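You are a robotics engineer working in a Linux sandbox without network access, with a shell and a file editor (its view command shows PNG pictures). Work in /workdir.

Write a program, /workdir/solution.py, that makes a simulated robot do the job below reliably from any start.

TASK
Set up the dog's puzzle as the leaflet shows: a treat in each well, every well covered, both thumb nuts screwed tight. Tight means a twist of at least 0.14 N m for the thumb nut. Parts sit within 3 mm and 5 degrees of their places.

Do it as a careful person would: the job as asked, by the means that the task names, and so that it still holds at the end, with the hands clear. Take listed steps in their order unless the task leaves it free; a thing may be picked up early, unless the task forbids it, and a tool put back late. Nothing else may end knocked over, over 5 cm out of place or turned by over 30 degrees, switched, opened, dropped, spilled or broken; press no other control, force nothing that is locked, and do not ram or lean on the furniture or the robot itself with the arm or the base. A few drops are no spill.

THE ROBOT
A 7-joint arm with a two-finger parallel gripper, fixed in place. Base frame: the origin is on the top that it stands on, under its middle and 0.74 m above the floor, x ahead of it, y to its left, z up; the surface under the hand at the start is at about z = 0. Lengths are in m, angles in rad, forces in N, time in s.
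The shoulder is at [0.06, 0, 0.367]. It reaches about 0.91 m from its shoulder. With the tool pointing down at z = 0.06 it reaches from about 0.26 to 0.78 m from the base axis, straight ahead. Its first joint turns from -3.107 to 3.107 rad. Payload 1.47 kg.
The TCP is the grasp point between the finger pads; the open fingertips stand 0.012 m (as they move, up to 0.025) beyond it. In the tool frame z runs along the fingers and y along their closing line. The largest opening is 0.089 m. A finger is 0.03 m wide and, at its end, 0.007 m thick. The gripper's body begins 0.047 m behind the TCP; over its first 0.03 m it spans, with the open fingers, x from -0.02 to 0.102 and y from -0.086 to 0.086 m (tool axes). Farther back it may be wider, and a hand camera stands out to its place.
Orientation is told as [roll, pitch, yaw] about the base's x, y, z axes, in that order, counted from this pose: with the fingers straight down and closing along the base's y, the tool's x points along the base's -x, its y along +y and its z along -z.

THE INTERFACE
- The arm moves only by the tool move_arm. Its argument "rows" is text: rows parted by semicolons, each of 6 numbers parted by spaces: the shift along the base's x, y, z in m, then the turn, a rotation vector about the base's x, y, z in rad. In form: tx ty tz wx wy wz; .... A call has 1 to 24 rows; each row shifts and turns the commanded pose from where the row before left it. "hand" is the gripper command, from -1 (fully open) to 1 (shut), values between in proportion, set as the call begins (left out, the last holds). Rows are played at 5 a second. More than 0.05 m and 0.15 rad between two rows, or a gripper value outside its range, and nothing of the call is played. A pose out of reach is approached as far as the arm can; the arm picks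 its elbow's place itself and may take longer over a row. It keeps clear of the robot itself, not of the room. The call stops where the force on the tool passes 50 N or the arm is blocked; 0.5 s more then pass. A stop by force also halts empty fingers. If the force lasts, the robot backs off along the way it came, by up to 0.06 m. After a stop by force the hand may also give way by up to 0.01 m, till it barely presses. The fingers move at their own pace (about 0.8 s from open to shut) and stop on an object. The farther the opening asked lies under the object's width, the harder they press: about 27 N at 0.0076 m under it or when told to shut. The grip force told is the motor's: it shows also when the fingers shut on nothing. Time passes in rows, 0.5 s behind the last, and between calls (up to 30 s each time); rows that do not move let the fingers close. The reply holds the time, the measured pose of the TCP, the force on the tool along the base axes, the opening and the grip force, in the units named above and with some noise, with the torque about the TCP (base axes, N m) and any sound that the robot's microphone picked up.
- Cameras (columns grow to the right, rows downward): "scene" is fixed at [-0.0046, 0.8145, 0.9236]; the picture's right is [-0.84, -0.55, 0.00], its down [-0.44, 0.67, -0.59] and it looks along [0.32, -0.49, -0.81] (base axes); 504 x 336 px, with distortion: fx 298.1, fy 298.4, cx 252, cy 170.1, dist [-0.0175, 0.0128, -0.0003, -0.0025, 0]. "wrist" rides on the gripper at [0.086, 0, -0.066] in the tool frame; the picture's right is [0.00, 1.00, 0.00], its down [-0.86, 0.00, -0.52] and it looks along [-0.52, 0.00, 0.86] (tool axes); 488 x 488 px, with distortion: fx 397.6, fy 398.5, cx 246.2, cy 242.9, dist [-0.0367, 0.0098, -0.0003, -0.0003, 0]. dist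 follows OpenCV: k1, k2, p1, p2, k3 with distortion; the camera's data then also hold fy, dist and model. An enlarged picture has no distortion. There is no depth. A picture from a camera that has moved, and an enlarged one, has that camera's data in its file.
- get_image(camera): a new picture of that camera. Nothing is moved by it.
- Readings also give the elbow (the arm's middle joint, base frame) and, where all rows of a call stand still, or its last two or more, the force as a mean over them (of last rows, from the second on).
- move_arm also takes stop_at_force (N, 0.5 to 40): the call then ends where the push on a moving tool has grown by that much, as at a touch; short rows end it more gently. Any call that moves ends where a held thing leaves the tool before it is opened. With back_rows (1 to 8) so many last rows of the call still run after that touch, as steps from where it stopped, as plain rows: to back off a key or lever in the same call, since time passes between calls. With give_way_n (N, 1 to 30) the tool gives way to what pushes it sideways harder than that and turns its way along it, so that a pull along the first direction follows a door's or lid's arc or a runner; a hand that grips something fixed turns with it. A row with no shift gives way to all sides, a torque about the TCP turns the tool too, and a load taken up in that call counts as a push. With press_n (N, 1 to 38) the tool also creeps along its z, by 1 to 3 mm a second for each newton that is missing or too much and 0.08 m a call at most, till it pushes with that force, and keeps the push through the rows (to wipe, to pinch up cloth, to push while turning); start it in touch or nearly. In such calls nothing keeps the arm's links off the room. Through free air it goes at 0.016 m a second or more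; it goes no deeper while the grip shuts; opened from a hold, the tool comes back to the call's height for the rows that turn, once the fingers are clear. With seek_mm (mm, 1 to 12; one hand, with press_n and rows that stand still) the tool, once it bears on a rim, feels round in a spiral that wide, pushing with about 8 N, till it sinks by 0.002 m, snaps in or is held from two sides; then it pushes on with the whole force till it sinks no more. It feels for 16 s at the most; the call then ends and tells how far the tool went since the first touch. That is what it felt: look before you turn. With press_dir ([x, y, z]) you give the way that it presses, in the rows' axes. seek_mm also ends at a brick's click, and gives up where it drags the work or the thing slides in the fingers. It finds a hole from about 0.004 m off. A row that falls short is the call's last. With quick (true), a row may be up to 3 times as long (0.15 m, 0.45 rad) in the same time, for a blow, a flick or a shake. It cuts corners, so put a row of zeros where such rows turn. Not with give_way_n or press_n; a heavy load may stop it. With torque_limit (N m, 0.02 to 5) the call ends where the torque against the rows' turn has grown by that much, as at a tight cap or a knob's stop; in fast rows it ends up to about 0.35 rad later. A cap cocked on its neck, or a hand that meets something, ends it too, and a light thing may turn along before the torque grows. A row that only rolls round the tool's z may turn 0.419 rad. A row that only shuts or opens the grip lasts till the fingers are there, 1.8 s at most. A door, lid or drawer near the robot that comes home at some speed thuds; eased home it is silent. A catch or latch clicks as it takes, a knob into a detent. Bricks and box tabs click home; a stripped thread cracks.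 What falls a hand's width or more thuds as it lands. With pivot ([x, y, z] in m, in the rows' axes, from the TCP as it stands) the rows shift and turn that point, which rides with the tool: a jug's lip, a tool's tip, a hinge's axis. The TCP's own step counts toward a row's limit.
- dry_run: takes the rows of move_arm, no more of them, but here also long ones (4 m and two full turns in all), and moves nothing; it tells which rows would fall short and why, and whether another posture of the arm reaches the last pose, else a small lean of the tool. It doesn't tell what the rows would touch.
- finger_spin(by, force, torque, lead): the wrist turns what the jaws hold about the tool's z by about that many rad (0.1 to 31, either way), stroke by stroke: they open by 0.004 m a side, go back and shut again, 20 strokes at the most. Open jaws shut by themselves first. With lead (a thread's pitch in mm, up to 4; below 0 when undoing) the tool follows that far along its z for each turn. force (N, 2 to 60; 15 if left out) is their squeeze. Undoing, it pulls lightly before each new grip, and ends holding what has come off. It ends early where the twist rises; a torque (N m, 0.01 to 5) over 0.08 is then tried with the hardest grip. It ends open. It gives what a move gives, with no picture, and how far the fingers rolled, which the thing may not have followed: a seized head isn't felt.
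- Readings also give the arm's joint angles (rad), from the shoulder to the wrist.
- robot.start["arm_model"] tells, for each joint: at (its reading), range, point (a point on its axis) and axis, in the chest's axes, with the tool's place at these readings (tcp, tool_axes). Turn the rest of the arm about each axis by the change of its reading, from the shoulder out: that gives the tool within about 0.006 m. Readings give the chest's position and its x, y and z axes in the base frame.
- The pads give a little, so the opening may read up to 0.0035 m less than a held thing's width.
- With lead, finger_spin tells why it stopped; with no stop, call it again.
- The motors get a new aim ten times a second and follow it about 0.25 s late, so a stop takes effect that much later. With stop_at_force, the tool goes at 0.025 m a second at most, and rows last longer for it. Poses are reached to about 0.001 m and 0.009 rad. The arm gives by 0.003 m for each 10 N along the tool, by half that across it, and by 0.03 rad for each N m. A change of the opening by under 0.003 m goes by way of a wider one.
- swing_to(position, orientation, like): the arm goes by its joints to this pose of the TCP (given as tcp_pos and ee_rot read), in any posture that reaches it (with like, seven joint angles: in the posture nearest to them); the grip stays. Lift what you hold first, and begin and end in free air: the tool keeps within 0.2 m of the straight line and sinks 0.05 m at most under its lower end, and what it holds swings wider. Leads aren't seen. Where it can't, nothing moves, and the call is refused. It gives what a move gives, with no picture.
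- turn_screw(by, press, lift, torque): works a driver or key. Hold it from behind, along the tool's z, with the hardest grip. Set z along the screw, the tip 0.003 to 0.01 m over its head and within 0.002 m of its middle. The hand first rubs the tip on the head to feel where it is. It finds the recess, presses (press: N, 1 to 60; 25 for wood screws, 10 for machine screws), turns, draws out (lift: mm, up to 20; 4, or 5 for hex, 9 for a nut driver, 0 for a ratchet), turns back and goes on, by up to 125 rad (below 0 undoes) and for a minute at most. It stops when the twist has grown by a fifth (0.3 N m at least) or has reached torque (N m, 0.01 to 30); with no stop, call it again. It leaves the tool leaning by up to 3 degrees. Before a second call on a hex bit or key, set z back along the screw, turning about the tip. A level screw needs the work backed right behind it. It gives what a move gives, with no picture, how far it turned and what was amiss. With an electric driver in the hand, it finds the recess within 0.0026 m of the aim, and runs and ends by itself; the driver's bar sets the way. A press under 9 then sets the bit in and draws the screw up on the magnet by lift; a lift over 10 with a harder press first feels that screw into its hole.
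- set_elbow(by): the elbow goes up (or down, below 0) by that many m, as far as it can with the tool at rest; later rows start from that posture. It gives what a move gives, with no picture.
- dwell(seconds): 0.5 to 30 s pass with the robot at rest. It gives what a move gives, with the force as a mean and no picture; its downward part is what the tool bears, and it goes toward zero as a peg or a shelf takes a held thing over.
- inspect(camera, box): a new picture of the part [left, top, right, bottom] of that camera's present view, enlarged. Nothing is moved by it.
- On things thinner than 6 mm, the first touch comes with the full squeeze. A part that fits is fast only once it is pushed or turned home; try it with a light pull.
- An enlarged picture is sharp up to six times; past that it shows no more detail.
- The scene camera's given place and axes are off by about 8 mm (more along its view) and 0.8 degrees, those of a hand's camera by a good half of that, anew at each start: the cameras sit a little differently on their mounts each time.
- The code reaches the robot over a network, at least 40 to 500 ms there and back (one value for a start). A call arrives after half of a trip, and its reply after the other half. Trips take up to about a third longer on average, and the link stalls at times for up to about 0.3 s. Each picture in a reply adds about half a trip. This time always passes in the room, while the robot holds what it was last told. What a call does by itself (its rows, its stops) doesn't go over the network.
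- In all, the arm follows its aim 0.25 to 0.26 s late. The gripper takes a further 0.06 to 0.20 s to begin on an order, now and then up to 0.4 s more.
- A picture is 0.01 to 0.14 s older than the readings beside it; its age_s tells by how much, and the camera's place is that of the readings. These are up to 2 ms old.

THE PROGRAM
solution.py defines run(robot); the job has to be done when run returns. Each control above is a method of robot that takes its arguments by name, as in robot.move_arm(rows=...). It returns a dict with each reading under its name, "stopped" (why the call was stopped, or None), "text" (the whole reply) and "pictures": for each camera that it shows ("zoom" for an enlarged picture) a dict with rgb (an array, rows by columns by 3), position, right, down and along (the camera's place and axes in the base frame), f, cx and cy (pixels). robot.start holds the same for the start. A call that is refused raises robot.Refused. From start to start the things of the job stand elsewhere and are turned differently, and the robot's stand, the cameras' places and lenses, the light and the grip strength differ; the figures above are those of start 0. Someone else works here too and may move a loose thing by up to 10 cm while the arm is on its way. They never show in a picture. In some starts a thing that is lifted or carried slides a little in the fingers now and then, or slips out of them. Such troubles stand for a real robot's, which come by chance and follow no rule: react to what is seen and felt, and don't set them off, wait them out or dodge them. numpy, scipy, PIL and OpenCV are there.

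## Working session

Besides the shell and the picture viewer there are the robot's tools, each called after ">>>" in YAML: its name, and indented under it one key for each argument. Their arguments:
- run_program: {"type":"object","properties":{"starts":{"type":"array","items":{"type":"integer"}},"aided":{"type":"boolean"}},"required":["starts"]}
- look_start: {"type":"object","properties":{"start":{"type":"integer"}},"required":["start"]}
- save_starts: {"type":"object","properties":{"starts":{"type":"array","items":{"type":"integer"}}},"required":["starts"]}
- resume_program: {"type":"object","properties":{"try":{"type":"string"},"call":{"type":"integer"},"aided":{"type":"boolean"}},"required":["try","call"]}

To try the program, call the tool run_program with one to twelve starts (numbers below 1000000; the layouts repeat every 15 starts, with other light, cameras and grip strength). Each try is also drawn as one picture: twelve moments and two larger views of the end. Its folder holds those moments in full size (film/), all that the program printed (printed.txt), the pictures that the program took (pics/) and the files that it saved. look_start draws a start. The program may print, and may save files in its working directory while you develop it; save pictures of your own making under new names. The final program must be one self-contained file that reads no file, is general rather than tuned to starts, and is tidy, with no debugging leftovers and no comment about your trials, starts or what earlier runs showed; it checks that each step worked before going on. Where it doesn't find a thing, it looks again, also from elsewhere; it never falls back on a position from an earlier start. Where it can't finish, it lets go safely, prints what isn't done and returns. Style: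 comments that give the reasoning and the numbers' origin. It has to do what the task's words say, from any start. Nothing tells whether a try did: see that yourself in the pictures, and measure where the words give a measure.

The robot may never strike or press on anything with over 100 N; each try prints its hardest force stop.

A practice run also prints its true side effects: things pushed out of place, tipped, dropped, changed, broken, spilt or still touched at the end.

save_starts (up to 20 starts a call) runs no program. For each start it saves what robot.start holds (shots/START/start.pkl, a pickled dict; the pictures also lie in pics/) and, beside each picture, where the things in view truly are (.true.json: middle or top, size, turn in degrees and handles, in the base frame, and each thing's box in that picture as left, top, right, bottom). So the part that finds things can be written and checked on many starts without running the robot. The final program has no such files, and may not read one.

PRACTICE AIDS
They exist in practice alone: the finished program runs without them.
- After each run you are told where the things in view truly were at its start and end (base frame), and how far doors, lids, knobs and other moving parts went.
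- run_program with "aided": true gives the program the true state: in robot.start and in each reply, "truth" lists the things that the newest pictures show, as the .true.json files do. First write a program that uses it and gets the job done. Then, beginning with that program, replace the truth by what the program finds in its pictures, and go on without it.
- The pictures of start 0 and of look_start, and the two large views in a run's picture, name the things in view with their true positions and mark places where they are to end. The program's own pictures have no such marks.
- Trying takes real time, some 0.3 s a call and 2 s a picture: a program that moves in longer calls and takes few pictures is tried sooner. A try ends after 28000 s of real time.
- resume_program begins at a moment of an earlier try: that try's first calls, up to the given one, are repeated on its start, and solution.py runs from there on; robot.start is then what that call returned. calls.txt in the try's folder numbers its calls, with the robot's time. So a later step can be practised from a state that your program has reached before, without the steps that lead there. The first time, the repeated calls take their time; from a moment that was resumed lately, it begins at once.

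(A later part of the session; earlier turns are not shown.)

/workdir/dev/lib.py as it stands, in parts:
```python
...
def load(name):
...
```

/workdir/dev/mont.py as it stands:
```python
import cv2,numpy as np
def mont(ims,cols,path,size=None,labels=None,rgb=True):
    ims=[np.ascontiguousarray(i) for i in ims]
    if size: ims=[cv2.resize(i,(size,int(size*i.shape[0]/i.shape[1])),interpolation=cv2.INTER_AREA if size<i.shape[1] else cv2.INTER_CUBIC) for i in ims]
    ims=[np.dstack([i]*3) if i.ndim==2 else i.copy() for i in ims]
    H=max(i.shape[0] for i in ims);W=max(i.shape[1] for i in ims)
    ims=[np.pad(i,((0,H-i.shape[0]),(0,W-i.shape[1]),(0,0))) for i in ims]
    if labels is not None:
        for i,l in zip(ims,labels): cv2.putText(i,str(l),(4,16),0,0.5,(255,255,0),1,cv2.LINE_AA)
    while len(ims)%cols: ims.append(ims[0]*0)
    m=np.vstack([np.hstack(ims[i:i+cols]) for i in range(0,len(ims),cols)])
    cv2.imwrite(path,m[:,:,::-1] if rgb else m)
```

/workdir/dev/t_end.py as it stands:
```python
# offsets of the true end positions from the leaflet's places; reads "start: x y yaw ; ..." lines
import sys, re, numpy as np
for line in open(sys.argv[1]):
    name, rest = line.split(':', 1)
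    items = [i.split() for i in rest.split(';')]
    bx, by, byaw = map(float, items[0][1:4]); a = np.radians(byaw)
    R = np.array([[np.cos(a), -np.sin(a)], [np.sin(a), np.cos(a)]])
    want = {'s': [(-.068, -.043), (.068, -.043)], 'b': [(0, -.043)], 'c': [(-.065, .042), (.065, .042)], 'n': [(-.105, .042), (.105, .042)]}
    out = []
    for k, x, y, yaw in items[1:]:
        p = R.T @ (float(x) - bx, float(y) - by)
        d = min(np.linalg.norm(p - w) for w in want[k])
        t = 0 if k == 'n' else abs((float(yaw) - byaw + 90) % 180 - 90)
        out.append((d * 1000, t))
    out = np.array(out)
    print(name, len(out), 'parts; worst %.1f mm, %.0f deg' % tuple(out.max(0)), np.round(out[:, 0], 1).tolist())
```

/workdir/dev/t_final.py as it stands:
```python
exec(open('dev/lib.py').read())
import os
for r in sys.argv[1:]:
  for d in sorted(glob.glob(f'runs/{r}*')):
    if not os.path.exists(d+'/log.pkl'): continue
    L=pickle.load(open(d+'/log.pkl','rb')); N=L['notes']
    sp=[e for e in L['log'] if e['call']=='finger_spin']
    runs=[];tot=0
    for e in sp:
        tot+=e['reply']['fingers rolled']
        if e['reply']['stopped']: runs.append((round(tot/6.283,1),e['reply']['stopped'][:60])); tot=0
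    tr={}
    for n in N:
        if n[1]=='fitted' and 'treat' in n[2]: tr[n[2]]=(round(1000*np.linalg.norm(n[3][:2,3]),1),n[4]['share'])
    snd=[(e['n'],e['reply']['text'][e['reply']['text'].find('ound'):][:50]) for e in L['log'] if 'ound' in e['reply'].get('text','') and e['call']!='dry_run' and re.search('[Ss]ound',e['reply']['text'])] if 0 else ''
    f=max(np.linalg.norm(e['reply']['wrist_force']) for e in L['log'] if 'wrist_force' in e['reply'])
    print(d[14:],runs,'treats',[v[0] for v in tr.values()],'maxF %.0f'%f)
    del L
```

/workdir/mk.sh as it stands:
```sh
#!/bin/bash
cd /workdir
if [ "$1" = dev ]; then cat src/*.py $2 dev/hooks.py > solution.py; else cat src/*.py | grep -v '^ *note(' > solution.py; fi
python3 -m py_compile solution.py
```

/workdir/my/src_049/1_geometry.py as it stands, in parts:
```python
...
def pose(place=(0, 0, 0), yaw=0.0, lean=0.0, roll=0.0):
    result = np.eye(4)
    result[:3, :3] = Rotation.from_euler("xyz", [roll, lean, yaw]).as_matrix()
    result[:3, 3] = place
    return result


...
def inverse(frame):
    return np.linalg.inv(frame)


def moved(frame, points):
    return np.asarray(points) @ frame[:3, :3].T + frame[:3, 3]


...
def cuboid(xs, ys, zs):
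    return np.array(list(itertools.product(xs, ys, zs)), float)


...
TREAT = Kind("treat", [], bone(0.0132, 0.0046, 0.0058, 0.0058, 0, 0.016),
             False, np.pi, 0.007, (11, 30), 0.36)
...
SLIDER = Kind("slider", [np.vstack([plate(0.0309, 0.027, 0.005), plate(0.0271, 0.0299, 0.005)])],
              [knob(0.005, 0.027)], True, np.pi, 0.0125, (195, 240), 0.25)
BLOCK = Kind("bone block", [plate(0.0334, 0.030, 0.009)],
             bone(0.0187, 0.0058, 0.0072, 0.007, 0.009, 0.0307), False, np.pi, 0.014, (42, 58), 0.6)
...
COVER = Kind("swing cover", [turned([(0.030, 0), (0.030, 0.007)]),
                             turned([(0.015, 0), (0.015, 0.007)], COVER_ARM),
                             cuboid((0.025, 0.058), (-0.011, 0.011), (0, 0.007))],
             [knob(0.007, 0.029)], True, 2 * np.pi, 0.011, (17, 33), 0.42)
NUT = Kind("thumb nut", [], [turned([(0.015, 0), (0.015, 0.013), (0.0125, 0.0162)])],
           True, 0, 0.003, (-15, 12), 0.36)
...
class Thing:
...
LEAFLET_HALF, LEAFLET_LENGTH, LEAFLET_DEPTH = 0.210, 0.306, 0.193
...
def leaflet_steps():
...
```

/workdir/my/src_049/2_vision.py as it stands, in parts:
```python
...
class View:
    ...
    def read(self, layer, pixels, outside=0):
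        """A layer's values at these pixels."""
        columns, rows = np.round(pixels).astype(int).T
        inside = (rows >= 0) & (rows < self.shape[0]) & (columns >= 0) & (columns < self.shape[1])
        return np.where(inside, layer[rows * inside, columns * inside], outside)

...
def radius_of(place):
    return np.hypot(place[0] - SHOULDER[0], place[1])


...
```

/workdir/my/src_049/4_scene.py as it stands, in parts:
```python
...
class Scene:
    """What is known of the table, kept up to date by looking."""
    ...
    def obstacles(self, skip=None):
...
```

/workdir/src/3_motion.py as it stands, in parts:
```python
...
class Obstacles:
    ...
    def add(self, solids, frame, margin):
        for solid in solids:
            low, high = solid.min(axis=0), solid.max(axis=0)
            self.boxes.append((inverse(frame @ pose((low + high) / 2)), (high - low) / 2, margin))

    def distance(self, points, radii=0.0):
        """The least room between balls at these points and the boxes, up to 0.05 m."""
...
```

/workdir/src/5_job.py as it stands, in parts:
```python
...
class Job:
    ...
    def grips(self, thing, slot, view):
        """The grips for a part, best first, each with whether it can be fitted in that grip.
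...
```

```bash
cd /workdir; ls -d runs/052*; ls runs/052_start347 runs/052_start349 runs/052_start350 2>&1 | head -20; cat > my/e052.txt <<'E'
343: B 0.35 0.249 0; s 0.417 0.207 -180; c 0.285 0.291 0; s 0.284 0.206 -1; c 0.414 0.292 180; b 0.351 0.206 0; n 0.245 0.291 58; n 0.455 0.291 -21
344: B 0.295 -0.307 -90; s 0.253 -0.375 -89; c 0.337 -0.372 91; s 0.252 -0.24 90; c 0.336 -0.242 -90; b 0.252 -0.307 -90; n 0.338 -0.412 0; n 0.336 -0.202 0
345: B 0.3 0.297 -89; s 0.258 0.228 91; c 0.342 0.233 92; s 0.256 0.364 91; c 0.341 0.362 -89; b 0.257 0.297 -89; n 0.344 0.193 0; n 0.34 0.403 0
346: B 0.333 -0.163 141; s 0.308 -0.088 -39; c 0.256 -0.155 -39; s 0.413 -0.172 -39; c 0.356 -0.237 141; b 0.361 -0.13 141; n 0.225 -0.13 0; n 0.388 -0.262 0
348: B 0.442 -0.148 -46; s 0.365 -0.13 134; c 0.518 -0.165 133; s 0.459 -0.226 -46; c 0.428 -0.073 -47; b 0.411 -0.178 -46; n 0.4 -0.043 0; n 0.545 -0.195 0
351: B 0.539 -0.247 -54; s 0.464 -0.218 -54; c 0.61 -0.275 127; s 0.545 -0.327 126; c 0.534 -0.17 -54; b 0.504 -0.273 -54; n 0.634 -0.307 0; n 0.51 -0.138 0
352: B 0.452 -0.117 -45; s 0.469 -0.196 -46; c 0.528 -0.134 134; s 0.374 -0.099 134; c 0.437 -0.042 -46; b 0.422 -0.147 -45; n 0.556 -0.162 0; n 0.408 -0.013 0
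353: B 0.324 -0.279 -91; s 0.28 -0.345 89; c 0.367 -0.214 -90; s 0.282 -0.21 -91; c 0.365 -0.344 90; b 0.281 -0.278 -91; n 0.367 -0.174 0; n 0.365 -0.384 0
357: B 0.442 -0.145 41; s 0.419 -0.222 41; c 0.365 -0.157 42; s 0.522 -0.132 42; c 0.463 -0.071 -138; b 0.471 -0.177 -139; n 0.336 -0.183 0; n 0.493 -0.044 0
E
python3 dev/t_end.py my/e052.txt; python3 dev/t_final.py 052 2>&1 | cut -c1-200; python3 dev/t_leant.py 052 | tail -5; cp solution.py my/final_052.py; rm -rf my/src_052; cp -r src my/src_052; free -g | head -2
```

```text
runs/052_start343
runs/052_start344
runs/052_start345
runs/052_start346
runs/052_start347
runs/052_start348
runs/052_start349
runs/052_start350
runs/052_start351
runs/052_start352
runs/052_start353
runs/052_start357
runs/052_start347:
pics
printed.txt
solution.py

runs/052_start349:
pics
printed.txt
solution.py

runs/052_start350:
pics
printed.txt
solution.py
343 7 parts; worst 2.0 mm, 1 deg [1.4, 0.0, 2.0, 1.4, 1.0, 0.0, 0.0]
344 7 parts; worst 1.0 mm, 1 deg [1.0, 0.0, 1.0, 1.0, 0.0, 1.0, 1.0]
345 7 parts; worst 1.2 mm, 1 deg [0.3, 1.2, 0.3, 0.7, 0.8, 0.3, 0.3]
346 7 parts; worst 1.4 mm, 0 deg [1.4, 0.3, 0.4, 1.2, 1.0, 0.4, 0.3]
348 7 parts; worst 1.6 mm, 1 deg [1.6, 0.9, 1.0, 1.3, 0.1, 0.8, 0.7]
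351 7 parts; worst 1.4 mm, 1 deg [0.8, 1.2, 0.9, 0.8, 0.8, 0.7, 1.4]
352 7 parts; worst 1.4 mm, 1 deg [0.8, 0.8, 0.6, 1.4, 0.6, 0.5, 0.6]
353 7 parts; worst 1.3 mm, 1 deg [1.3, 0.8, 0.3, 0.7, 0.2, 1.1, 1.1]
357 7 parts; worst 1.1 mm, 1 deg [0.1, 1.1, 1.0, 0.6, 0.9, 1.1, 0.8]
0 runs 0 swings
               total        used        free      shared  buff/cache   available
Mem:               3           0           3           0           0           3
```

```bash
cd /workdir && cat src/1_geometry.py
```

```text
"""Sets up the dog's puzzle in the order of its leaflet.

The leaflet's steps: a treat into each of the five wells; a slider in at the middle of the
channel and along to the left; the other one along to the right; the bone block between them;
a swing cover onto each stud; a thumb nut onto each stud, screwed tight.

Everything is found with the hand's camera, by fitting models of the parts to its pictures.
Lengths are in m, angles in rad and forces in N; a pose is a 4 x 4 matrix.
"""
import contextlib
import itertools
from dataclasses import dataclass

import cv2
import numpy as np
from scipy import ndimage
from scipy.spatial.transform import Rotation


class Setback(Exception):
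    """A step did not work; it can be tried again."""


class Stuck(Exception):
    """The job cannot be taken further."""


# A fit to a picture that shows too little of a thing ends in a ValueError; it is worth another look too.
SETBACKS = (Setback, ValueError)


# ------------------------------------------------------------------------------------ poses

def pose(place=(0, 0, 0), yaw=0.0, lean=0.0, roll=0.0):
    result = np.eye(4)
    result[:3, :3] = Rotation.from_euler("xyz", [roll, lean, yaw]).as_matrix()
    result[:3, 3] = place
    return result


DOWN = np.diag([-1.0, 1.0, -1.0, 1.0])  # the tool's axes when ee_rot reads zero


def tool_pose(place, yaw, lean=0.0, roll=0.0):
    """The lean is about the fingers' closing line; above zero it raises the camera's side."""
    return pose(place, yaw, lean, roll) @ DOWN


def twist(six):
    """The pose made of a shift and a rotation vector."""
    result = pose(six[:3])
    result[:3, :3] = Rotation.from_rotvec(six[3:]).as_matrix()
    return result


def inverse(frame):
    return np.linalg.inv(frame)


def moved(frame, points):
    return np.asarray(points) @ frame[:3, :3].T + frame[:3, 3]


def raised(frame, height):
    return pose((0, 0, height)) @ frame


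def backed(tool, distance):
    """The tool pose drawn back along its fingers."""
    return tool @ pose((0, 0, -distance))


def turn_between(first, second):
    return Rotation.from_matrix(second[:3, :3] @ first[:3, :3].T).as_rotvec()


def apart(first, second):
    """The horizontal distance between two poses."""
    return np.linalg.norm(first[:2, 3] - second[:2, 3])


def yaw_of(frame):
    return np.arctan2(frame[1, 0], frame[0, 0])


def tilt_of(frame):
    return np.arccos(np.clip(frame[2, 2], -1, 1))


def wrap(angle, period=2 * np.pi):
    return (angle + period / 2) % period - period / 2


# ----------------------------------------------------------------------------------- shapes
# The sizes of the board, the parts and the leaflet were measured in enlarged pictures taken
# from several sides. A solid is the convex hull of its corners.

def disc(radius, z, x=0.0, y=0.0, corners=32):
    angles = np.linspace(0, 2 * np.pi, corners, endpoint=False)
    return np.c_[x + radius * np.cos(angles), y + radius * np.sin(angles), np.full(corners, z)]


def turned(profile, x=0.0, y=0.0, corners=32):
    """A round solid from its (radius, height) pairs."""
    return np.vstack([disc(radius, z, x, y, corners) for radius, z in profile])


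def cuboid(xs, ys, zs):
    return np.array(list(itertools.product(xs, ys, zs)), float)


def plate(half_length, half_width, height):
    """A flat box; the middles of its sides are among its corners, as places to grip it."""
    return cuboid((-half_length, 0, half_length), (-half_width, 0, half_width), (0, height))


def knob(foot, top):
    return turned([(0.012, foot), (0.012, top - 0.004), (0.009, top)])


def bone(half_length, half_width, radius, waist, foot, top):
    """A bar with two round lobes at either end."""
    profile = [(radius - 0.0006, foot), (radius, foot + 0.0006), (radius, top - 0.002), (radius - 0.002, top)]
    return [cuboid((-half_length, half_length), (-waist, waist), (foot + 0.001, top - 0.0015))] + [
        turned(profile, i * half_length, j * half_width, 16) for i in (-1, 1) for j in (-1, 1)]


FROM_BELOW = 1.1  # fingers that lean further against a part no longer clear its base


@dataclass(eq=False)
class Kind:
    """A kind of part. Its frame lies in the middle of its foot, under the place to grip."""
    name: str
    base: list        # solids that the fingers stay above
    handle: list      # solids that the fingers take
    round: bool       # whether the handle can be taken from any side
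    symmetry: float   # the turn after which it looks the same; 0 for any turn
    tip: float        # the fingertips' height over its foot when it is taken for fitting
    hue: tuple        # in degrees, once the picture is balanced on the table's green
    saturation: float  # the least

    def __post_init__(self):
        self.solids = self.base + self.handle
        self.corners = np.vstack(self.solids)
        self.height = self.corners[:, 2].max()
        self.handle_foot = min(solid[:, 2].min() for solid in self.handle)

    def taken_by(self, grip):
        """The corners of what a tool posed so in its frame closes on: from below, that is its base."""
        return np.vstack(self.base if self.base and tilt_of(grip @ DOWN) > FROM_BELOW else self.handle)

    def width(self, grip):
        return np.ptp(self.taken_by(grip) @ grip[:3, 1])


# A treat is taken by its upper half, so that it hangs into the well before it is let go.
TREAT = Kind("treat", [], bone(0.0132, 0.0046, 0.0058, 0.0058, 0, 0.016),
             False, np.pi, 0.007, (11, 30), 0.36)
# On the slider and the block the fingertips stay over the channel's lips, 10.6 mm high.
SLIDER = Kind("slider", [np.vstack([plate(0.0309, 0.027, 0.005), plate(0.0271, 0.0299, 0.005)])],
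              [knob(0.005, 0.027)], True, np.pi, 0.0125, (195, 240), 0.25)
BLOCK = Kind("bone block", [plate(0.0334, 0.030, 0.009)],
             bone(0.0187, 0.0058, 0.0072, 0.007, 0.009, 0.0307), False, np.pi, 0.014, (42, 58), 0.6)
COVER_ARM = 0.065  # from the cover's knob to its eye
COVER = Kind("swing cover", [turned([(0.030, 0), (0.030, 0.007)]),
                             turned([(0.015, 0), (0.015, 0.007)], COVER_ARM),
                             cuboid((0.025, 0.058), (-0.011, 0.011), (0, 0.007))],
             [knob(0.007, 0.029)], True, 2 * np.pi, 0.011, (17, 33), 0.42)
NUT = Kind("thumb nut", [], [turned([(0.015, 0), (0.015, 0.013), (0.0125, 0.0162)])],
           True, 0, 0.003, (-15, 12), 0.36)
KINDS = (TREAT, SLIDER, BLOCK, COVER, NUT)


@dataclass(eq=False)
class Thing:
    kind: Kind
    pose: np.ndarray
    match: float = 1.0  # how well its model covered its patch of colour, 0 to 1
    tries: int = 0      # how often the hand has set out for it
    failed: tuple = ()  # the grips that the hand could not close on it
    fallen: bool = False  # whether it may lie on top of something, or not upright


# The board's frame is on the table under its middle: x runs along the channel, to the right as
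# the leaflet draws it, and y towards the studs.
BOARD_X, BOARD_Y = 0.130, 0.085
DECK = 0.0315        # the level of the wells' rims, on which all covers lie
RAIL = 0.0421        # the top of the channel's rails and lips
RAIL_BACK = -0.001   # where the rails' half of the board ends
CHANNEL_Y, CHANNEL_END, CHANNEL_HALF = -0.043, 0.100, 0.031
LIP_START, LIP_HALF = 0.034, 0.0257
WELL_RADIUS, WELL_FLOOR = 0.0243, 0.009
WELLS = [(-0.068, CHANNEL_Y), (0.0, CHANNEL_Y), (0.068, CHANNEL_Y), (-0.040, 0.042), (0.040, 0.042)]
STUDS = [(-0.105, 0.042), (0.105, 0.042)]
STUD_SHOULDER, STUD_TOP = 0.041, 0.0498
PITCH = 0.00125  # the standard one for a stud 8 mm thick

RAIL_SOLIDS = [
    cuboid((-BOARD_X, BOARD_X), (-BOARD_Y, CHANNEL_Y - CHANNEL_HALF), (DECK, RAIL)),
    cuboid((-BOARD_X, BOARD_X), (CHANNEL_Y + CHANNEL_HALF, RAIL_BACK), (DECK, RAIL)),
    cuboid((-BOARD_X, -CHANNEL_END), (-BOARD_Y, RAIL_BACK), (DECK, RAIL)),
    cuboid((CHANNEL_END, BOARD_X), (-BOARD_Y, RAIL_BACK), (DECK, RAIL)),
] + [cuboid((i * LIP_START, i * CHANNEL_END), CHANNEL_Y + j * np.array([LIP_HALF, CHANNEL_HALF]), (DECK, RAIL))
     for i in (-1, 1) for j in (-1, 1)]
BOARD_SOLIDS = [cuboid((-BOARD_X, BOARD_X), (-BOARD_Y, BOARD_Y), (0, DECK))] + RAIL_SOLIDS + [
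    turned([(0.006, DECK), (0.006, STUD_SHOULDER), (0.003, STUD_TOP)], x, y, 8) for x, y in STUDS]


def along_edges(segments, spacing):
    """Points along straight edges, with the edges' directions."""
    points, directions = [], []
    for start, end in np.asarray(segments, float):
        length = np.linalg.norm(end - start)
        count = int(np.ceil(length / spacing))
        points.append(start + np.outer((np.arange(count) + 0.5) / count, end - start))
        directions.append(np.tile((end - start) / length, (count, 1)))
    return np.vstack(points), np.vstack(directions)


def inner_edges():
    """The board's edges that show from above: the wells' rims, the rails' back and the channel."""
    segments = [((-BOARD_X, RAIL_BACK, RAIL), (BOARD_X, RAIL_BACK, RAIL))]
    for x, y in WELLS:
        rim = disc(WELL_RADIUS, DECK, x, y, 48)
        segments += zip(rim, np.roll(rim, -1, axis=0))
    for side in (-1, 1):
        end, lips = side * CHANNEL_END, (CHANNEL_Y - LIP_HALF, CHANNEL_Y + LIP_HALF)
        segments += [[(end, y, RAIL) for y in lips]]
        segments += [((side * LIP_START, y, RAIL), (end, y, RAIL)) for y in lips]
    return along_edges(segments, 0.004)


INNER_EDGES = inner_edges()


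def board_edges(eye):
    """The inner edges, and those of the outer sides that show from this place in the board's frame."""
    x, y = BOARD_X, BOARD_Y
    sides = [((-x, -y), (x, -y), RAIL), ((x, -y), (x, RAIL_BACK), RAIL), ((x, 0.012), (x, y), DECK),
             ((x, y), (-x, y), DECK), ((-x, y), (-x, 0.012), DECK), ((-x, RAIL_BACK), (-x, -y), RAIL)]
    segments = []
    for start, end, top in sides:
        along = np.subtract(end, start)
        facing = (eye[:2] - start) @ (along[1], -along[0]) / np.linalg.norm(along) / eye[2]
        # Of a side that is seen at a grazing angle, the top is lost in the stronger edge at its foot.
        levels = [top] if facing < 0 else [0] if facing < 0.15 else [0, top]
        segments += [((*start, z), (*end, z)) for z in levels]
    return [np.vstack(pair) for pair in zip(INNER_EDGES, along_edges(segments, 0.004))]


TRAY_FLOOR, TRAY_RIM = 0.004, 0.010

# The leaflet's frame is in the middle of its front edge on the table, with y to its back. Its
# sheet leans back by 30 degrees over a flat foot; LEAFLET_SHEET has y up the sheet.
LEAFLET_HALF, LEAFLET_LENGTH, LEAFLET_DEPTH = 0.210, 0.306, 0.193
LEAFLET_SHEET = pose(roll=np.radians(60))
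# In tiles, so that the sheet can be drawn into a picture even when it reaches behind the camera.
LEAFLET_TILES = [cuboid((x, x + LEAFLET_HALF / 2), (y, y + LEAFLET_LENGTH / 4), (-0.004, 0))
                 for x in LEAFLET_HALF * np.arange(-1, 1, 0.5)
                 for y in LEAFLET_LENGTH * np.arange(0, 1, 0.25)]
LEAFLET_FOOT = cuboid((-LEAFLET_HALF, LEAFLET_HALF), (0, LEAFLET_DEPTH), (0, 0.003))
LEAFLET_HULL = np.vstack([moved(LEAFLET_SHEET, np.vstack(LEAFLET_TILES)), LEAFLET_FOOT])
# Behind it is a wall, with shelves 0.125 m deep whose brackets begin 0.62 m over the table.
WALL = LEAFLET_DEPTH + 0.01
WALL_SOLIDS = [cuboid((-1.5, 1.5), (WALL, 1.0), (0, 2.0)), cuboid((-1.5, 1.5), (WALL - 0.14, WALL), (0.61, 2.0))]


@dataclass(eq=False)
class Slot:
    """A place on the board, in its frame, where the leaflet wants a part."""
    name: str
    kind: Kind
    pose: np.ndarray
    lying: np.ndarray = None  # where its part was let go of, or last seen, on the board
    tight: bool = False       # whether a nut's twist has risen
    draws: int = 0            # how often a treat has been drawn towards the middle of its well
    done: bool = False


def leaflet_steps():
    sides = (("left", -1), ("right", 1))
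    names = ("front left", "front middle", "front right", "back left", "back right")
    return ([Slot(f"treat in the {name} well", TREAT, pose((x, y, WELL_FLOOR)))
             for name, (x, y) in zip(names, WELLS)]
            + [Slot(f"{name} slider", SLIDER, pose((*WELLS[1 + side], DECK))) for name, side in sides]
            + [Slot("bone block", BLOCK, pose((*WELLS[1], DECK)))]
            + [Slot(f"{name} swing cover", COVER, pose((*well, DECK), np.pi * (side < 0)))
               for (name, side), well in zip(sides, WELLS[3:])]
            + [Slot(f"{name} thumb nut", NUT, pose((*stud, STUD_SHOULDER)))
               for (name, _), stud in zip(sides, STUDS)])


# ------------------------------------------------------------------------------ robot's shape
SHOULDER = np.array([0.06, 0.0, 0.367])
FULL_GAP = 0.0888
FINGER_HALF = 0.015
CAMERA_PLACE = np.array([0.086, 0.0, -0.066])  # in the tool's frame
CAMERA_AXIS = np.array([-0.5176, 0.0, 0.8557])
STRAIGHT_DOWN = 0.544  # the lean at which the camera looks straight down


def tip_reach(gap):
    """How far the fingertips stand beyond the TCP, as felt by touching the table."""
    return np.interp(gap, [0, 0.022, 0.034, 0.045, 0.067, FULL_GAP],
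                     [0.0246, 0.0252, 0.0247, 0.0238, 0.0196, 0.0123])


def finger_solids(gap):
    """Both fingers in the tool's frame: the thin end, the thick part and the links."""
    tip, half = tip_reach(gap), gap / 2
    steps = ((0.007, tip - 0.017, tip), (0.016, -0.030, tip - 0.017),
             (0.026, -0.047, -0.030), (0.042, -0.090, -0.047))
    return [cuboid((-FINGER_HALF, FINGER_HALF), (side * half, side * (half + thick)), (top, end))
            for side in (-1, 1) for thick, top, end in steps]


HAND_SOLIDS = [
    cuboid((-0.021, 0.021), (-0.052, 0.052), (-0.080, -0.047)),  # the body's front
    cuboid((-0.036, 0.036), (-0.052, 0.052), (-0.135, -0.080)),  # the body's back
    cuboid((-0.064, -0.036), (-0.020, 0.020), (-0.135, -0.078)),  # the box on its side
    cuboid((0.066, 0.104), (-0.014, 0.014), (-0.088, -0.047)),  # the camera
    cuboid((0.036, 0.075), (-0.006, 0.006), (-0.115, -0.075)),  # the camera's stalk
]
STAND_SOLIDS = [
    cuboid((-0.155, 0.130), (-0.130, 0.225), (0.070, 0.100)),  # the plate under the arm
    cuboid((-0.105, 0.105), (-0.105, 0.105), (0.0, 0.070)),  # its foot
    cuboid((0.020, 0.100), (-0.040, 0.040), (0.100, 0.430)),  # the core of the arm's column
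    cuboid((-0.165, -0.075), (0.125, 0.215), (0.100, 1.5)),  # the mast
]
```

```bash
cd /workdir && for s in 343 344 345 346 347 348 349 350 351 352 353 357; do d=runs/052_start$s; echo $s $(ls $d/pics | wc -l) first $(stat -c %y $d/solution.py | cut -c12-19) last $(ls -t $d/pics | head -1) $(stat -c %y $d/pics/$(ls -t $d/pics | head -1) | cut -c12-19) printed $(wc -c < $d/printed.txt); done; ls runs/052_start343; dmesg 2>/dev/null | tail -5; cat dev/t_final.py | head -40; grep -c "" runs/052_start343/calls.txt; tail -30 runs/052_start343/calls.txt | cut -c1-220
```

```text
343 166 first 12:50:00 last 000_scene.json 00:00:00 printed 22
344 166 first 12:49:13 last 000_scene.json 00:00:00 printed 22
345 186 first 12:49:15 last 000_scene.json 00:00:00 printed 90
346 186 first 12:49:18 last 000_scene.json 00:00:00 printed 165
347 194 first 12:49:57 last 000_scene.json 00:00:00 printed 124
348 176 first 12:49:17 last 000_scene.json 00:00:00 printed 22
349 204 first 12:50:49 last 000_scene.json 00:00:00 printed 255
350 210 first 12:50:04 last 000_scene.json 00:00:00 printed 359
351 178 first 12:50:47 last 000_scene.json 00:00:00 printed 22
352 164 first 12:50:44 last 000_scene.json 00:00:00 printed 22
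353 180 first 12:50:03 last 000_scene.json 00:00:00 printed 22
357 190 first 12:50:50 last 000_scene.json 00:00:00 printed 124
calls.txt
film
film.png
pics
printed.txt
solution.py
exec(open('dev/lib.py').read())
import os
for r in sys.argv[1:]:
  for d in sorted(glob.glob(f'runs/{r}*')):
    if not os.path.exists(d+'/log.pkl'): continue
    L=pickle.load(open(d+'/log.pkl','rb')); N=L['notes']
    sp=[e for e in L['log'] if e['call']=='finger_spin']
    runs=[];tot=0
    for e in sp:
        tot+=e['reply']['fingers rolled']
        if e['reply']['stopped']: runs.append((round(tot/6.283,1),e['reply']['stopped'][:60])); tot=0
    tr={}
    for n in N:
        if n[1]=='fitted' and 'treat' in n[2]: tr[n[2]]=(round(1000*np.linalg.norm(n[3][:2,3]),1),n[4]['share'])
    snd=[(e['n'],e['reply']['text'][e['reply']['text'].find('ound'):][:50]) for e in L['log'] if 'ound' in e['reply'].get('text','') and e['call']!='dry_run' and re.search('[Ss]ound',e['reply']['text'])] if 0 else ''
    f=max(np.linalg.norm(e['reply']['wrist_force']) for e in L['log'] if 'wrist_force' in e['reply'])
    print(d[14:],runs,'treats',[v[0] for v in tr.values()],'maxF %.0f'%f)
    del L
443
414 844.4 s move_arm
415 852.7 s finger_spin
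416 858.0 s move_arm
417 860.4 s move_arm
418 868.8 s finger_spin
419 874.1 s move_arm
420 876.5 s move_arm
421 884.5 s finger_spin
422 889.9 s move_arm
423 892.2 s move_arm
424 900.3 s finger_spin
425 905.6 s move_arm
426 908.0 s move_arm
427 916.1 s finger_spin
428 921.4 s move_arm
429 923.8 s move_arm
430 931.8 s finger_spin
431 937.2 s move_arm
432 939.5 s move_arm
433 947.7 s finger_spin
434 953.0 s move_arm
435 955.4 s move_arm
436 969.4 s finger_spin
437 970.6 s move_arm
438 972.0 s move_arm
439 972.0 s get_image
440 972.2 s dry_run
441 975.2 s move_arm
442 975.2 s get_image
443 976.3 s move_arm
```

```bash
cd /workdir && for s in 347 349 350; do echo == $s; cat runs/052_start$s/printed.txt; ls runs/052_start$s/pics | tail -2; done
```

```text
== 347
Setback: stopped in row 13: the held thing left the tool; the commanded pose is now the measured one.
The puzzle is set up.
602_wrist.json
602_wrist.png
== 349
Setback: stopped in row 17: the held thing left the tool; the commanded pose is now the measured one.
Setback: the bone block does not go into its place.
Setback: stopped in row 1: the held thing left the tool; the commanded pose is now the measured one.
620_wrist.json
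620_wrist.png
== 350
Setback: the arm fell short.
Setback: stopped in row 16: the arm was blocked (arm near the robot's body); the commanded pose is now the measured one.
Setback: stopped in row 14: the arm was blocked (arm near the robot's body); the commanded pose is now the measured one.
Setback: the thumb nut is off the axis that the hand turns about.
The puzzle is set up.
632_wrist.json
632_wrist.png
```

```bash
cd /workdir && for s in 343 344 345 346 347 348 349 350 351 352 353 357; do d=runs/052_start$s; echo $s $(ls $d/pics | tail -1) calls $(wc -l < $d/calls.txt 2>/dev/null) printed $(stat -c %y $d/printed.txt | cut -c1-19) dir $(stat -c %y $d | cut -c12-19) $(du -sm $d | cut -f1)MB; done 2>&1 | grep -v "No such"; ls runs/052_start349/pics | grep png | tail -42 | tr '\n' ' '
```

```text
343 497_wrist.png calls 443 printed 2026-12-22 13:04:34 dir 13:05:37 26MB
344 525_wrist.png calls 470 printed 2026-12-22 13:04:49 dir 13:05:49 28MB
345 593_wrist.png calls 538 printed 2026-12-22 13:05:45 dir 13:06:38 29MB
346 561_wrist.png calls 506 printed 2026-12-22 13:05:36 dir 13:06:33 30MB
347 602_wrist.png calls printed 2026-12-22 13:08:13 dir 12:49:57 29MB
348 528_wrist.png calls 473 printed 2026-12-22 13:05:16 dir 13:06:23 28MB
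349 620_wrist.png calls printed 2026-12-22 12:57:53 dir 12:50:50 33MB
350 632_wrist.png calls printed 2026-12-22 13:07:47 dir 12:50:05 32MB
351 536_wrist.png calls 480 printed 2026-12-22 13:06:33 dir 13:07:19 28MB
352 492_wrist.png calls 438 printed 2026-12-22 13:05:40 dir 13:06:30 27MB
353 537_wrist.png calls 482 printed 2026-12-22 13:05:30 dir 13:06:29 28MB
357 567_wrist.png calls 510 printed 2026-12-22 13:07:03 dir 13:08:00 30MB
321_wrist.png 327_wrist.png 335_wrist.png 337_wrist.png 367_wrist.png 371_wrist.png 375_wrist.png 380_wrist.png 391_wrist.png 400_wrist.png 404_wrist.png 413_wrist.png 415_wrist.png 421_wrist.png 430_wrist.png 435_wrist.png 446_wrist.png 454_wrist.png 458_wrist.png 466_wrist.png 468_wrist.png 473_wrist.png 477_wrist.png 481_wrist.png 490_wrist.png 492_wrist.png 497_wrist.png 500_wrist.png 503_wrist.png 510_wrist.png 519_wrist.png 523_wrist.png 530_wrist.png 532_wrist.png 584_wrist.png 587_wrist.png 590_wrist.png 598_wrist.png 606_wrist.png 610_wrist.png 618_wrist.png 620_wrist.png 
```

```bash
cd /workdir && cat > dev/sheet.py <<'E'
import sys,glob,cv2,numpy as np
d=sys.argv[1]; a,b=int(sys.argv[2]),int(sys.argv[3])
fs=[f for f in sorted(glob.glob(f'runs/{d}/pics/*_wrist.png')) if a<=int(f.split('/')[-1].split('_')[0])<=b]
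ims=[]
S=int(sys.argv[4]) if len(sys.argv)>4 else 244
for f in fs:
    im=cv2.resize(cv2.imread(f),(S,S),interpolation=cv2.INTER_AREA); cv2.putText(im,f.split('/')[-1].split('_')[0],(3,16),0,0.55,(255,255,255),2); ims.append(im)
n=max(1,1500//S)
while len(ims)%n: ims.append(np.zeros_like(ims[0]))
cv2.imwrite('my/sheet.png',np.vstack([np.hstack(ims[i:i+n]) for i in range(0,len(ims),n)]))
E
python3 dev/sheet.py 052_start349 400 700 190
```

```text
(no output)
```

View /workdir/my/sheet.png

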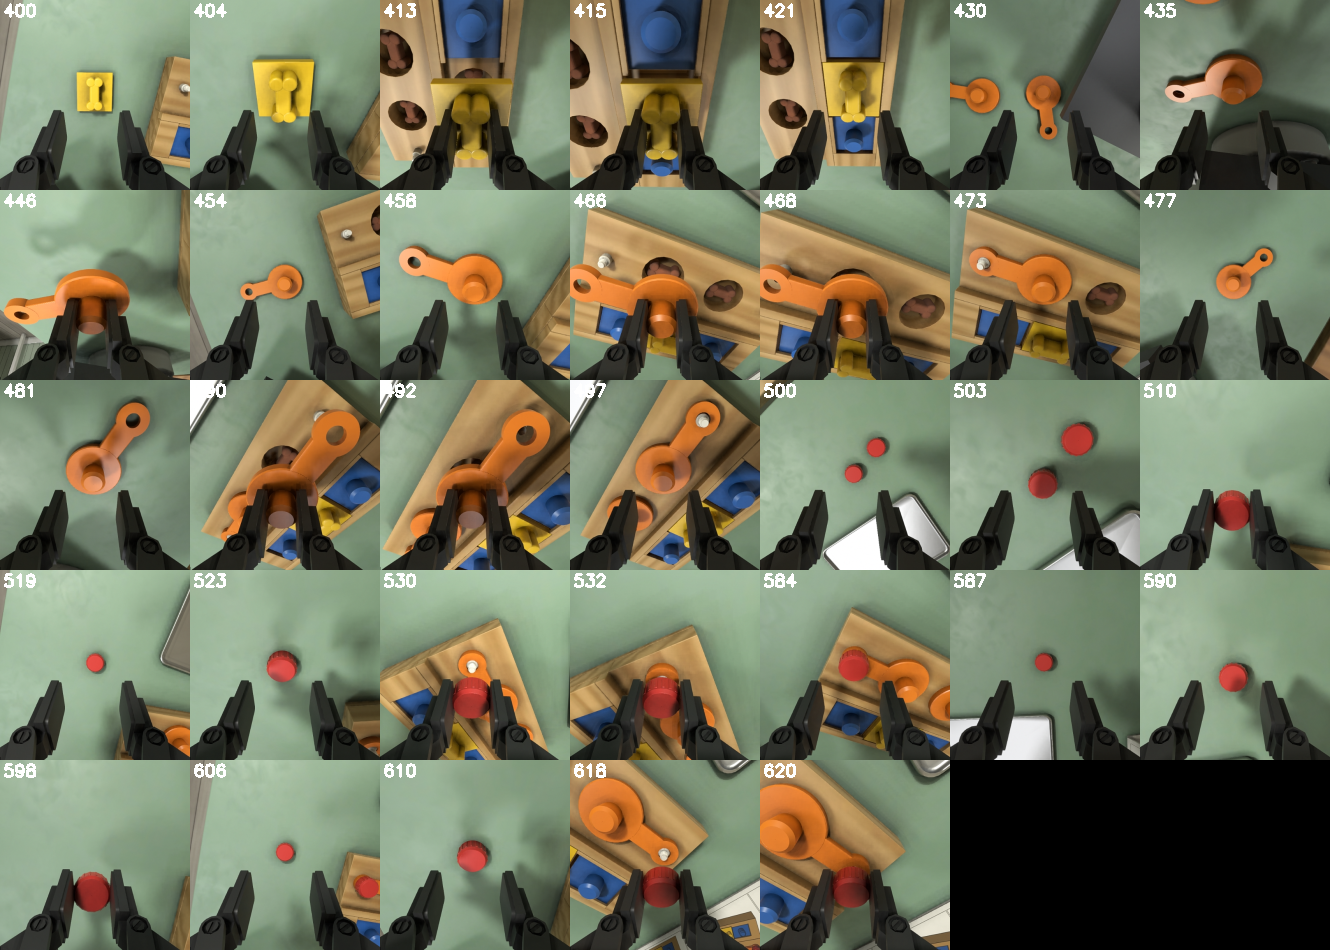

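```bash
cd /workdir && cat dev/lib.py | head -30; ls shots | tr '\n' ' '; python3 -c "
import json
t=json.load(open('shots/4/pics/000_scene.true.json'))
print(type(t), t if not isinstance(t,list) else t[:2])" | cut -c1-900; cat dev/hooks.py | head -60; cat dev/shove.py
```

```text
import sys,pickle,glob
sys.path.insert(0,'dev')
from mont import mont
def note(*a): pass
for f in sorted(glob.glob('src/*.py')): exec(open(f).read())
np.set_printoptions(precision=1,suppress=True,linewidth=200)
class Lazy(dict):
    def __getitem__(s,n):
        e,last,cam=dict.__getitem__(s,n)
        v=View(list(e['reply']['pictures'].values())[0],cam,reading_pose(last),e['gap']); v.truth=e['reply'].get('truth'); v.n=n
        return v
def load(name):
    L=pickle.load(open(sorted(glob.glob(f'runs/{name}*'),key=len)[0]+'/log.pkl','rb'))
    cam=Camera(L['start']); V=Lazy()
    last=L['start']
    for e in L['log']:
        if 'tcp_pos' in e['reply']: last=e['reply']
        if e['call'] in('get_image','inspect'): V[e['n']]=(e,last,cam)
    cam.balance([V[n] for n in list(V)[:5]])
    for n in L['notes']:
        if n[1]=='calibration': cam.mount=cam.mount@twist(n[2]['values'][:6])
    return L,cam,V
def overlay(view,items,scale=3,box=None):
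    im=cv2.resize(np.clip(view.rgb*view.camera.gains*1.3,0,255).astype(np.uint8),None,fx=scale,fy=scale,interpolation=cv2.INTER_CUBIC)
    for px,col in items:
        for p in px: cv2.circle(im,tuple(np.round((p+0.5)*scale-0.5).astype(int)),1,col,-1)
    if box: im=im[box[1]*scale:box[3]*scale,box[0]*scale:box[2]*scale]
    return im
def part_px(view,kind,frame):
    T=inverse(view.pose)@frame; p,_=outline(view,kind.solids,T); return view.pixels(moved(T,p))
0 1 10 11 12 13 14 15 16 17 18 19 2 20 21 22 23 24 25 26 27 28 29 3 30 31 32 33 34 4 5 6 7 8 9 <class 'dict'> {'time_s': 0.0, 'things': [{'name': 'puzzle board', 'centre': [0.431, 0.123, 0.025], 'size': [0.26, 0.17, 0.05], 'yaw': -40.0, 'tilt': 0, 'foot_top_z': [0.0, 0.05], 'box': [181, 167, 274, 242]}, {'name': 'bone treat', 'centre': [0.593, 0.009, 0.008], 'size': [0.038, 0.021, 0.016], 'yaw': 46.0, 'tilt': 0, 'foot_top_z': [0.0, 0.016], 'box': [171, 182, 182, 193]}, {'name': 'bone treat', 'centre': [0.337, -0.043, 0.008], 'size': [0.038, 0.021, 0.016], 'yaw': 67.0, 'tilt': 0, 'foot_top_z': [0.0, 0.016], 'box': [240, 156, 248, 166]}, {'name': 'bone treat', 'centre': [0.61, 0.263, 0.012], 'size': [0.038, 0.021, 0.016], 'yaw': 137.0, 'tilt': 0, 'foot_top_z': [0.004, 0.02], 'box': [174, 250, 187, 261]}, {'name': 'bone treat', 'centre': [0.642, 0.052, 0.008], 'size': [0.038, 0.021, 0.016], 'yaw': -106.0, 'tilt': 0, 'foot_top_z': [0.0, 0.016], 'box': [159, 195, 168, 206]}, {'name': '

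# ---- dev hooks
import pickle as _pk, time as _tm, traceback as _tb
_LOG=[]
_real_run=run
class _Spy:
    def __init__(s,rb): s._rb=rb; s.start=rb.start; s.Refused=rb.Refused; s.last=rb.start
    def __getattr__(s,n):
        f=getattr(s._rb,n)
        def g(**k):
            r=f(**k)
            import sys
            st=[]; fr=sys._getframe(1)
            while fr and len(st)<5: st.append(fr.f_code.co_name); fr=fr.f_back
            if 'tcp_pos' in r: s.last=r
            _LOG.append(dict(n=len(_LOG)+1,call=n,args=k,stack=st,reply=r,gap=s.last['finger_gap']))
            return r
        return g
def run(robot):
    np.set_printoptions(precision=1,suppress=True,linewidth=160)
    try: _real_run(_Spy(robot))
    except Exception: print(_tb.format_exc()[-420:])
    finally: _pk.dump(dict(start=robot.start,log=_LOG,notes=_NOTES,cases=_CASES),open('log.pkl','wb'))
_NOTES=[]
def _plain(a):
    if isinstance(a,(list,tuple)): return [_plain(x) for x in a]
    if isinstance(a,Fit): return dict(share=round(float(a.share),2),misfit=round(float(a.misfit),2),values=a.values.copy())
    if isinstance(a,np.ndarray): return a.copy()
    if isinstance(a,(Thing,Slot,Kind,Exception)): return str(getattr(a,'name',None) or getattr(getattr(a,'kind',None),'name',None) or a)
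    return a
def note(*a):
    _NOTES.append([len(_LOG)]+_plain(a))
    if a[0] in ('setback','not caught'): print(len(_LOG),'' if a[0]=='setback' else a[0],end='')
_t0=_tm.time()
_CASES=[]
_pic=Scene.picture
def _picture(self):
    v=_pic(self); v.n=len(_LOG); return v
Scene.picture=_picture
def _pack(a):
    if isinstance(a,View): return ('view',a.n)
    if isinstance(a,Slot): return ('slot',a.name)
    if isinstance(a,Thing): return ('thing',a.kind.name,a.pose.copy(),a.match)
    if isinstance(a,Kind): return ('kind',a.name)
    if isinstance(a,list): return ('list',[_pack(x) for x in a])
    return ('raw',a)
def _snap(name):
    f=getattr(Scene,name)
    def g(self,*a,**k):
        c=lambda x: None if x is None else x.copy()
        st=dict(n=len(_LOG),name=name,leaflet=c(self.leaflet),board=c(self.board),mount=self.camera.mount.copy(),gains=self.camera.gains.copy(),
                slots=[(c(s.lying),s.tight,s.done) for s in self.slots],held=_pack(self.held),taken=c(self.taken),loose=_pack(self.loose),args=_pack(list(a)),kw=k)
        _CASES.append(st)
        r=f(self,*a,**k); st['result']=r if isinstance(r,(bool,np.bool_)) else None
        return r
    setattr(Scene,name,g)
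for _n in ('measure','measure_held','measure_fitted','track_board','notice','examine_fallen'): _snap(_n)

def _shove(job,kind,near,to,reach):
    """dev only: pushes the part nearest to a place to another place"""
    arm,scene=job.arm,job.scene
    thing=min((t for t in scene.loose if t.kind is kind),key=lambda t:np.linalg.norm(t.pose[:2,3]-near))
    p=thing.pose[:3,3]*(1,1,0); way=np.r_[to,0]-p; u=way/np.linalg.norm(way)
    for lean in (1.0,0.85):
      for skew in (0,0.3,-0.3,0.6,-0.6,0.9,-0.9):
        tool=tool_pose(p-u*(reach+0.008)+(0,0,0.002),np.arctan2(-u[1],-u[0])+skew,lean)@pose((FINGER_HALF,0,-tip_reach(0)))
        end=pose(way+0.008*u)@tool
        if abs(swivel_of(tool))<2.9 and scene.obstacles(thing).clearance(tool,hand_points(0))>0 and arm.travel(stand_off(tool),scene.obstacles(),hand_points(0),[tool,end],0.0):
            arm.touch(tool,step=0.004); r=arm.line(end,0.004,stop_at_force=6)
            print('shoved',lean,skew,r,arm.tool[:3,3]*1000)
            arm.line(tool); arm.line(stand_off(tool)); arm.grip(0.04)
            return
    print('no shove')
```

```bash
cd /workdir && cat > dev/mc.py <<'E'
exec(open('dev/lib.py').read())
import json,collections,time
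rng=np.random.default_rng(int(sys.argv[1]))
K={'bone treat':TREAT,'puzzle slider':SLIDER,'swing cover':COVER,'bone block':BLOCK,'thumb nut':NUT}
def layout(n):
    seen={}
    for m in (n,n+15,n+30):
        for f in glob.glob(f'shots/{m}/pics/*.true.json'):
            for t in json.load(open(f))['things']:
                seen.setdefault((t['name'],round(t['centre'][0],2),round(t['centre'][1],2)),t)
    sc=Scene.__new__(Scene); sc.slots=leaflet_steps(); sc.loose=[]; sc.held=None; sc.leaflet_margin=0.006; sc.leaflet=None; tray=None
    for t in seen.values():
        P=pose((*t['centre'][:2],0),np.radians(t['yaw']))
        if t['name']=='puzzle board': sc.board=P
        elif 'leaflet' in t['name']: sc.leaflet=P@pose((0,-LEAFLET_DEPTH/2,0))
        elif 'tray' in t['name']: tray=(P,t['size'])
        elif t['name'] in K:
            k=K[t['name']]
            if k is COVER: P=P@pose((-0.025,0,0)) if COVSIGN>0 else P@pose((0.025,0,0),np.pi)
            sc.loose.append(Thing(k,P))
    return sc,tray
COVSIGN=-1
cluttered=lambda *a:0
out=[]
for n in range(int(sys.argv[2]),int(sys.argv[3])):
    sc,tray=layout(n)
    if sc.leaflet is None: sc.leaflet=pose((2,0,0),-np.pi/2); print('no leaflet',n)
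    job=Job.__new__(Job); job.scene=sc
    tot=bad=0
    for th in sc.loose:
        P0=th.pose.copy(); slot=[s for s in sc.slots if s.kind is th.kind][0]
        for i in range(12):
            a=rng.uniform(0,6.283); d=rng.uniform(0.05,0.1)
            th.pose=pose((d*np.cos(a),d*np.sin(a),0))@P0
            ob=sc.obstacles(th); ob.boxes=[b for b in ob.boxes if b[1][0]<1.9]
            if tray: ob.add([cuboid(*[(-s/2,s/2) for s in tray[1][:2]],(0,0.01))],tray[0],0)
            if ob.distance(moved(th.pose,th.kind.corners))<0.005: continue
            tot+=1
            g=next(job.grips(th,slot,None),None)
            if g is None:
                bad+=1; out.append((n,th.kind.name,th.pose.copy())); print(' ',n,th.kind.name,np.round(th.pose[:2,3]*1000),'r',round(radius_of(th.pose[:3,3]),3),'leaflet',np.round(1000*moved(inverse(sc.leaflet),th.pose[:3,3])[:2]),flush=True)
        th.pose=P0
    print(n,len(sc.loose),'parts',bad,'/',tot,flush=True)
pickle.dump(out,open(f'my/mc_{sys.argv[2]}.pkl','wb'))
E
(OMP_NUM_THREADS=1 timeout 560 python3 dev/mc.py 1 0 8 > my/mc_a.txt 2>&1 &  OMP_NUM_THREADS=1 timeout 560 python3 dev/mc.py 2 8 15 > my/mc_b.txt 2>&1; wait); cat my/mc_a.txt my/mc_b.txt
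```

```text
  0 treat [ 93. 214.] r 0.216 leaflet [ 162. -431.]
  0 treat [ 99. 224.] r 0.228 leaflet [ 152. -425.]
  0 treat [ 92. 168.] r 0.171 leaflet [ 208. -433.]
  0 treat [ 82. 168.] r 0.169 leaflet [ 208. -442.]
  0 treat [ 97. 158.] r 0.162 leaflet [ 218. -428.]
  0 treat [102. 195.] r 0.2 leaflet [ 181. -422.]
  0 treat [ 68. 224.] r 0.224 leaflet [ 152. -457.]
0 12 parts 7 / 95
  1 bone block [ 840. -349.] r 0.855 leaflet [ 482. -109.]
1 12 parts 1 / 94
no leaflet 2
2 11 parts 0 / 97
  3 treat [146. -57.] r 0.103 leaflet [-206. -365.]
3 12 parts 1 / 80
  4 treat [588.  75.] r 0.533 leaflet [ -66. -102.]
  4 thumb nut [846. 359.] r 0.864 leaflet [-450. -120.]
  4 thumb nut [870. 339.] r 0.878 leaflet [-452.  -89.]
  4 thumb nut [873. 295.] r 0.865 leaflet [-423.  -55.]
  4 thumb nut [831. 383.] r 0.861 leaflet [-456. -147.]
4 13 parts 5 / 77
  5 treat [135.  -8.] r 0.076 leaflet [-242. -392.]
5 12 parts 1 / 92
  6 treat [119. 194.] r 0.203 leaflet [-354. -302.]
  6 swing cover [ 723. -538.] r 0.853 leaflet [ 592. -377.]
6 12 parts 2 / 74
  7 thumb nut [ 84. 169.] r 0.17 leaflet [-410. -308.]
7 12 parts 1 / 82
  8 treat [  63. -140.] r 0.141 leaflet [-110. -464.]
  8 bone block [ 650. -593.] r 0.837 leaflet [343. 123.]
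  8 bone block [ 672. -539.] r 0.815 leaflet [289. 144.]
  8 bone block [ 652. -510.] r 0.781 leaflet [260. 124.]
8 12 parts 4 / 85
  9 treat [ 415. -364.] r 0.508 leaflet [  56. -112.]
  9 swing cover [ 503. -794.] r 0.91 leaflet [486. -24.]
  9 swing cover [ 459. -786.] r 0.881 leaflet [478. -68.]
  9 swing cover [ 454. -777.] r 0.871 leaflet [469. -74.]
9 12 parts 4 / 73
no leaflet 10
  10 treat [188. 203.] r 0.24 leaflet [ -203. -1812.]
  10 treat [360. 408.] r 0.506 leaflet [ -408. -1640.]
  10 treat [338. 407.] r 0.493 leaflet [ -407. -1662.]
  10 swing cover [772. 478.] r 0.857 leaflet [ -478. -1228.]
10 12 parts 4 / 108
  11 swing cover [773. 477.] r 0.858 leaflet [400. -18.]
  11 swing cover [787. 472.] r 0.867 leaflet [415. -22.]
  11 swing cover [797. 474.] r 0.876 leaflet [424. -20.]
  11 swing cover [760. 490.] r 0.855 leaflet [387.  -5.]
11 12 parts 4 / 82
  12 treat [ 87. 157.] r 0.16 leaflet [-446. -206.]
  12 treat [138. 203.] r 0.217 leaflet [-443. -138.]
  12 treat [146.  46.] r 0.097 leaflet [-326. -244.]
  12 swing cover [ 870. -328.] r 0.874 leaflet [450.   4.]
  12 swing cover [ 863. -308.] r 0.86 leaflet [431.  12.]
  12 thumb nut [411.  77.] r 0.36 leaflet [-160.  -34.]
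12 12 parts 6 / 78
no leaflet 13
  13 swing cover [879. 349.] r 0.89 leaflet [ -349. -1121.]
  13 swing cover [851. 330.] r 0.857 leaflet [ -330. -1149.]
  13 swing cover [827. 476.] r 0.903 leaflet [ -476. -1173.]
  13 swing cover [864. 469.] r 0.931 leaflet [ -469. -1136.]
  13 swing cover [838. 457.] r 0.903 leaflet [ -457. -1162.]
  13 swing cover [873. 365.] r 0.891 leaflet [ -365. -1127.]
13 12 parts 6 / 93
  14 treat [ 337. -156.] r 0.318 leaflet [ -58. -184.]
  14 treat [ 367. -157.] r 0.345 leaflet [ -58. -153.]
14 12 parts 2 / 84
```

```bash
cd /workdir && ./mk.sh dev && cat dev/show.py | head -50; cat dev/t_first.py | head -30
```

```text
"""show.py RUN [from to] [-p] : notes of a run; -p montage of pictures"""
import sys,pickle,glob
sys.path.insert(0,'dev')
from mont import mont
exec(open('src/1_geometry.py').read()); exec(open('src/2_vision.py').read())
np.set_printoptions(precision=1,suppress=True,linewidth=200)
args=[a for a in sys.argv[1:] if not a.startswith('-')]; opts=[a for a in sys.argv[1:] if a.startswith('-')]
run=sorted(glob.glob(f'runs/{args[0]}*'),key=len)[0]
L=pickle.load(open(run+'/log.pkl','rb'))
a,b=(int(args[1]),int(args[2])) if len(args)>2 else (0,9999)
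only=[o[3:].split(',') for o in opts if o.startswith('-k=')]
def fmt(x,held=False):
    if isinstance(x,np.ndarray) and x.shape==(4,4):
        r=np.degrees(Rotation.from_matrix((DOWN@x if held else x)[:3,:3]).as_euler('xyz'))
        return f'{1000*x[:3,3]}{r}'
    if isinstance(x,np.ndarray): return str(1000*x)
    if isinstance(x,dict): return f"s{x['share']}/m{x['misfit']}"+(f" d{1000*x['values']}" if '-v' in opts else '')
    if isinstance(x,list): return '['+' '.join(fmt(y) for y in x)+']'
    if isinstance(x,float): return f'{x:.4g}'
    return str(x)[:70]
if '-q' not in opts:
  for n in L['notes']:
    if a<=n[0]<=b and (not only or n[1] in only[0]): print(n[0],*[fmt(x,n[1]=='held') for x in n[1:]])
if '-c' in opts:
    for e in L['log']:
        if a<=e['n']<=b:
            r=e['reply']; k={k:(v if k!='rows' else v.count(';')+1) for k,v in e['args'].items()}
            print(e['n'],e['call'],e['stack'][1:4],k,1000*np.array(r['tcp_pos']) if 'tcp_pos' in r else r['text'][:60],r.get('wrist_force',''),r.get('finger_gap',''),(r.get('stopped') or '')[:80])
if '-p' in opts:
    P=[(e['n'],list(e['reply']['pictures'].values())[0]['rgb']) for e in L['log'] if e['call'] in('get_image','inspect') and a<=e['n']<=b]
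    cols=4 if len(P)>6 else min(3,len(P))
    mont([p[1] for p in P],cols,'my/show.png',size=380 if cols==4 else 488,labels=[p[0] for p in P])
exec(open('dev/lib.py').read())
np.set_printoptions(precision=2,suppress=True,linewidth=220)
L=pickle.load(open(f'runs/{sys.argv[1]}/log.pkl','rb'))
s=L['start']; print(s['tcp_pos'],s['joint angles'],s['elbow'])
for e in L['log'][int(sys.argv[3]) if len(sys.argv)>3 else 0:int(sys.argv[2])]:
    r=e['reply']
    if 'tcp_pos' in r and e['call']!='get_image':
        print(e['n'],e['call'],e['stack'][1],np.array(r['tcp_pos']),np.array(r['joint angles']),np.array(r['elbow']),(r['stopped'] or '')[:70],'LEANT' if 'leant' in r['text'] else '',r['text'].split('\n')[-1][:90] if e['call']=='set_elbow' else '')
    elif e['call']=='dry_run' and 'every' not in r['text']: print(e['n'],'dry',r['text'][:100])
```

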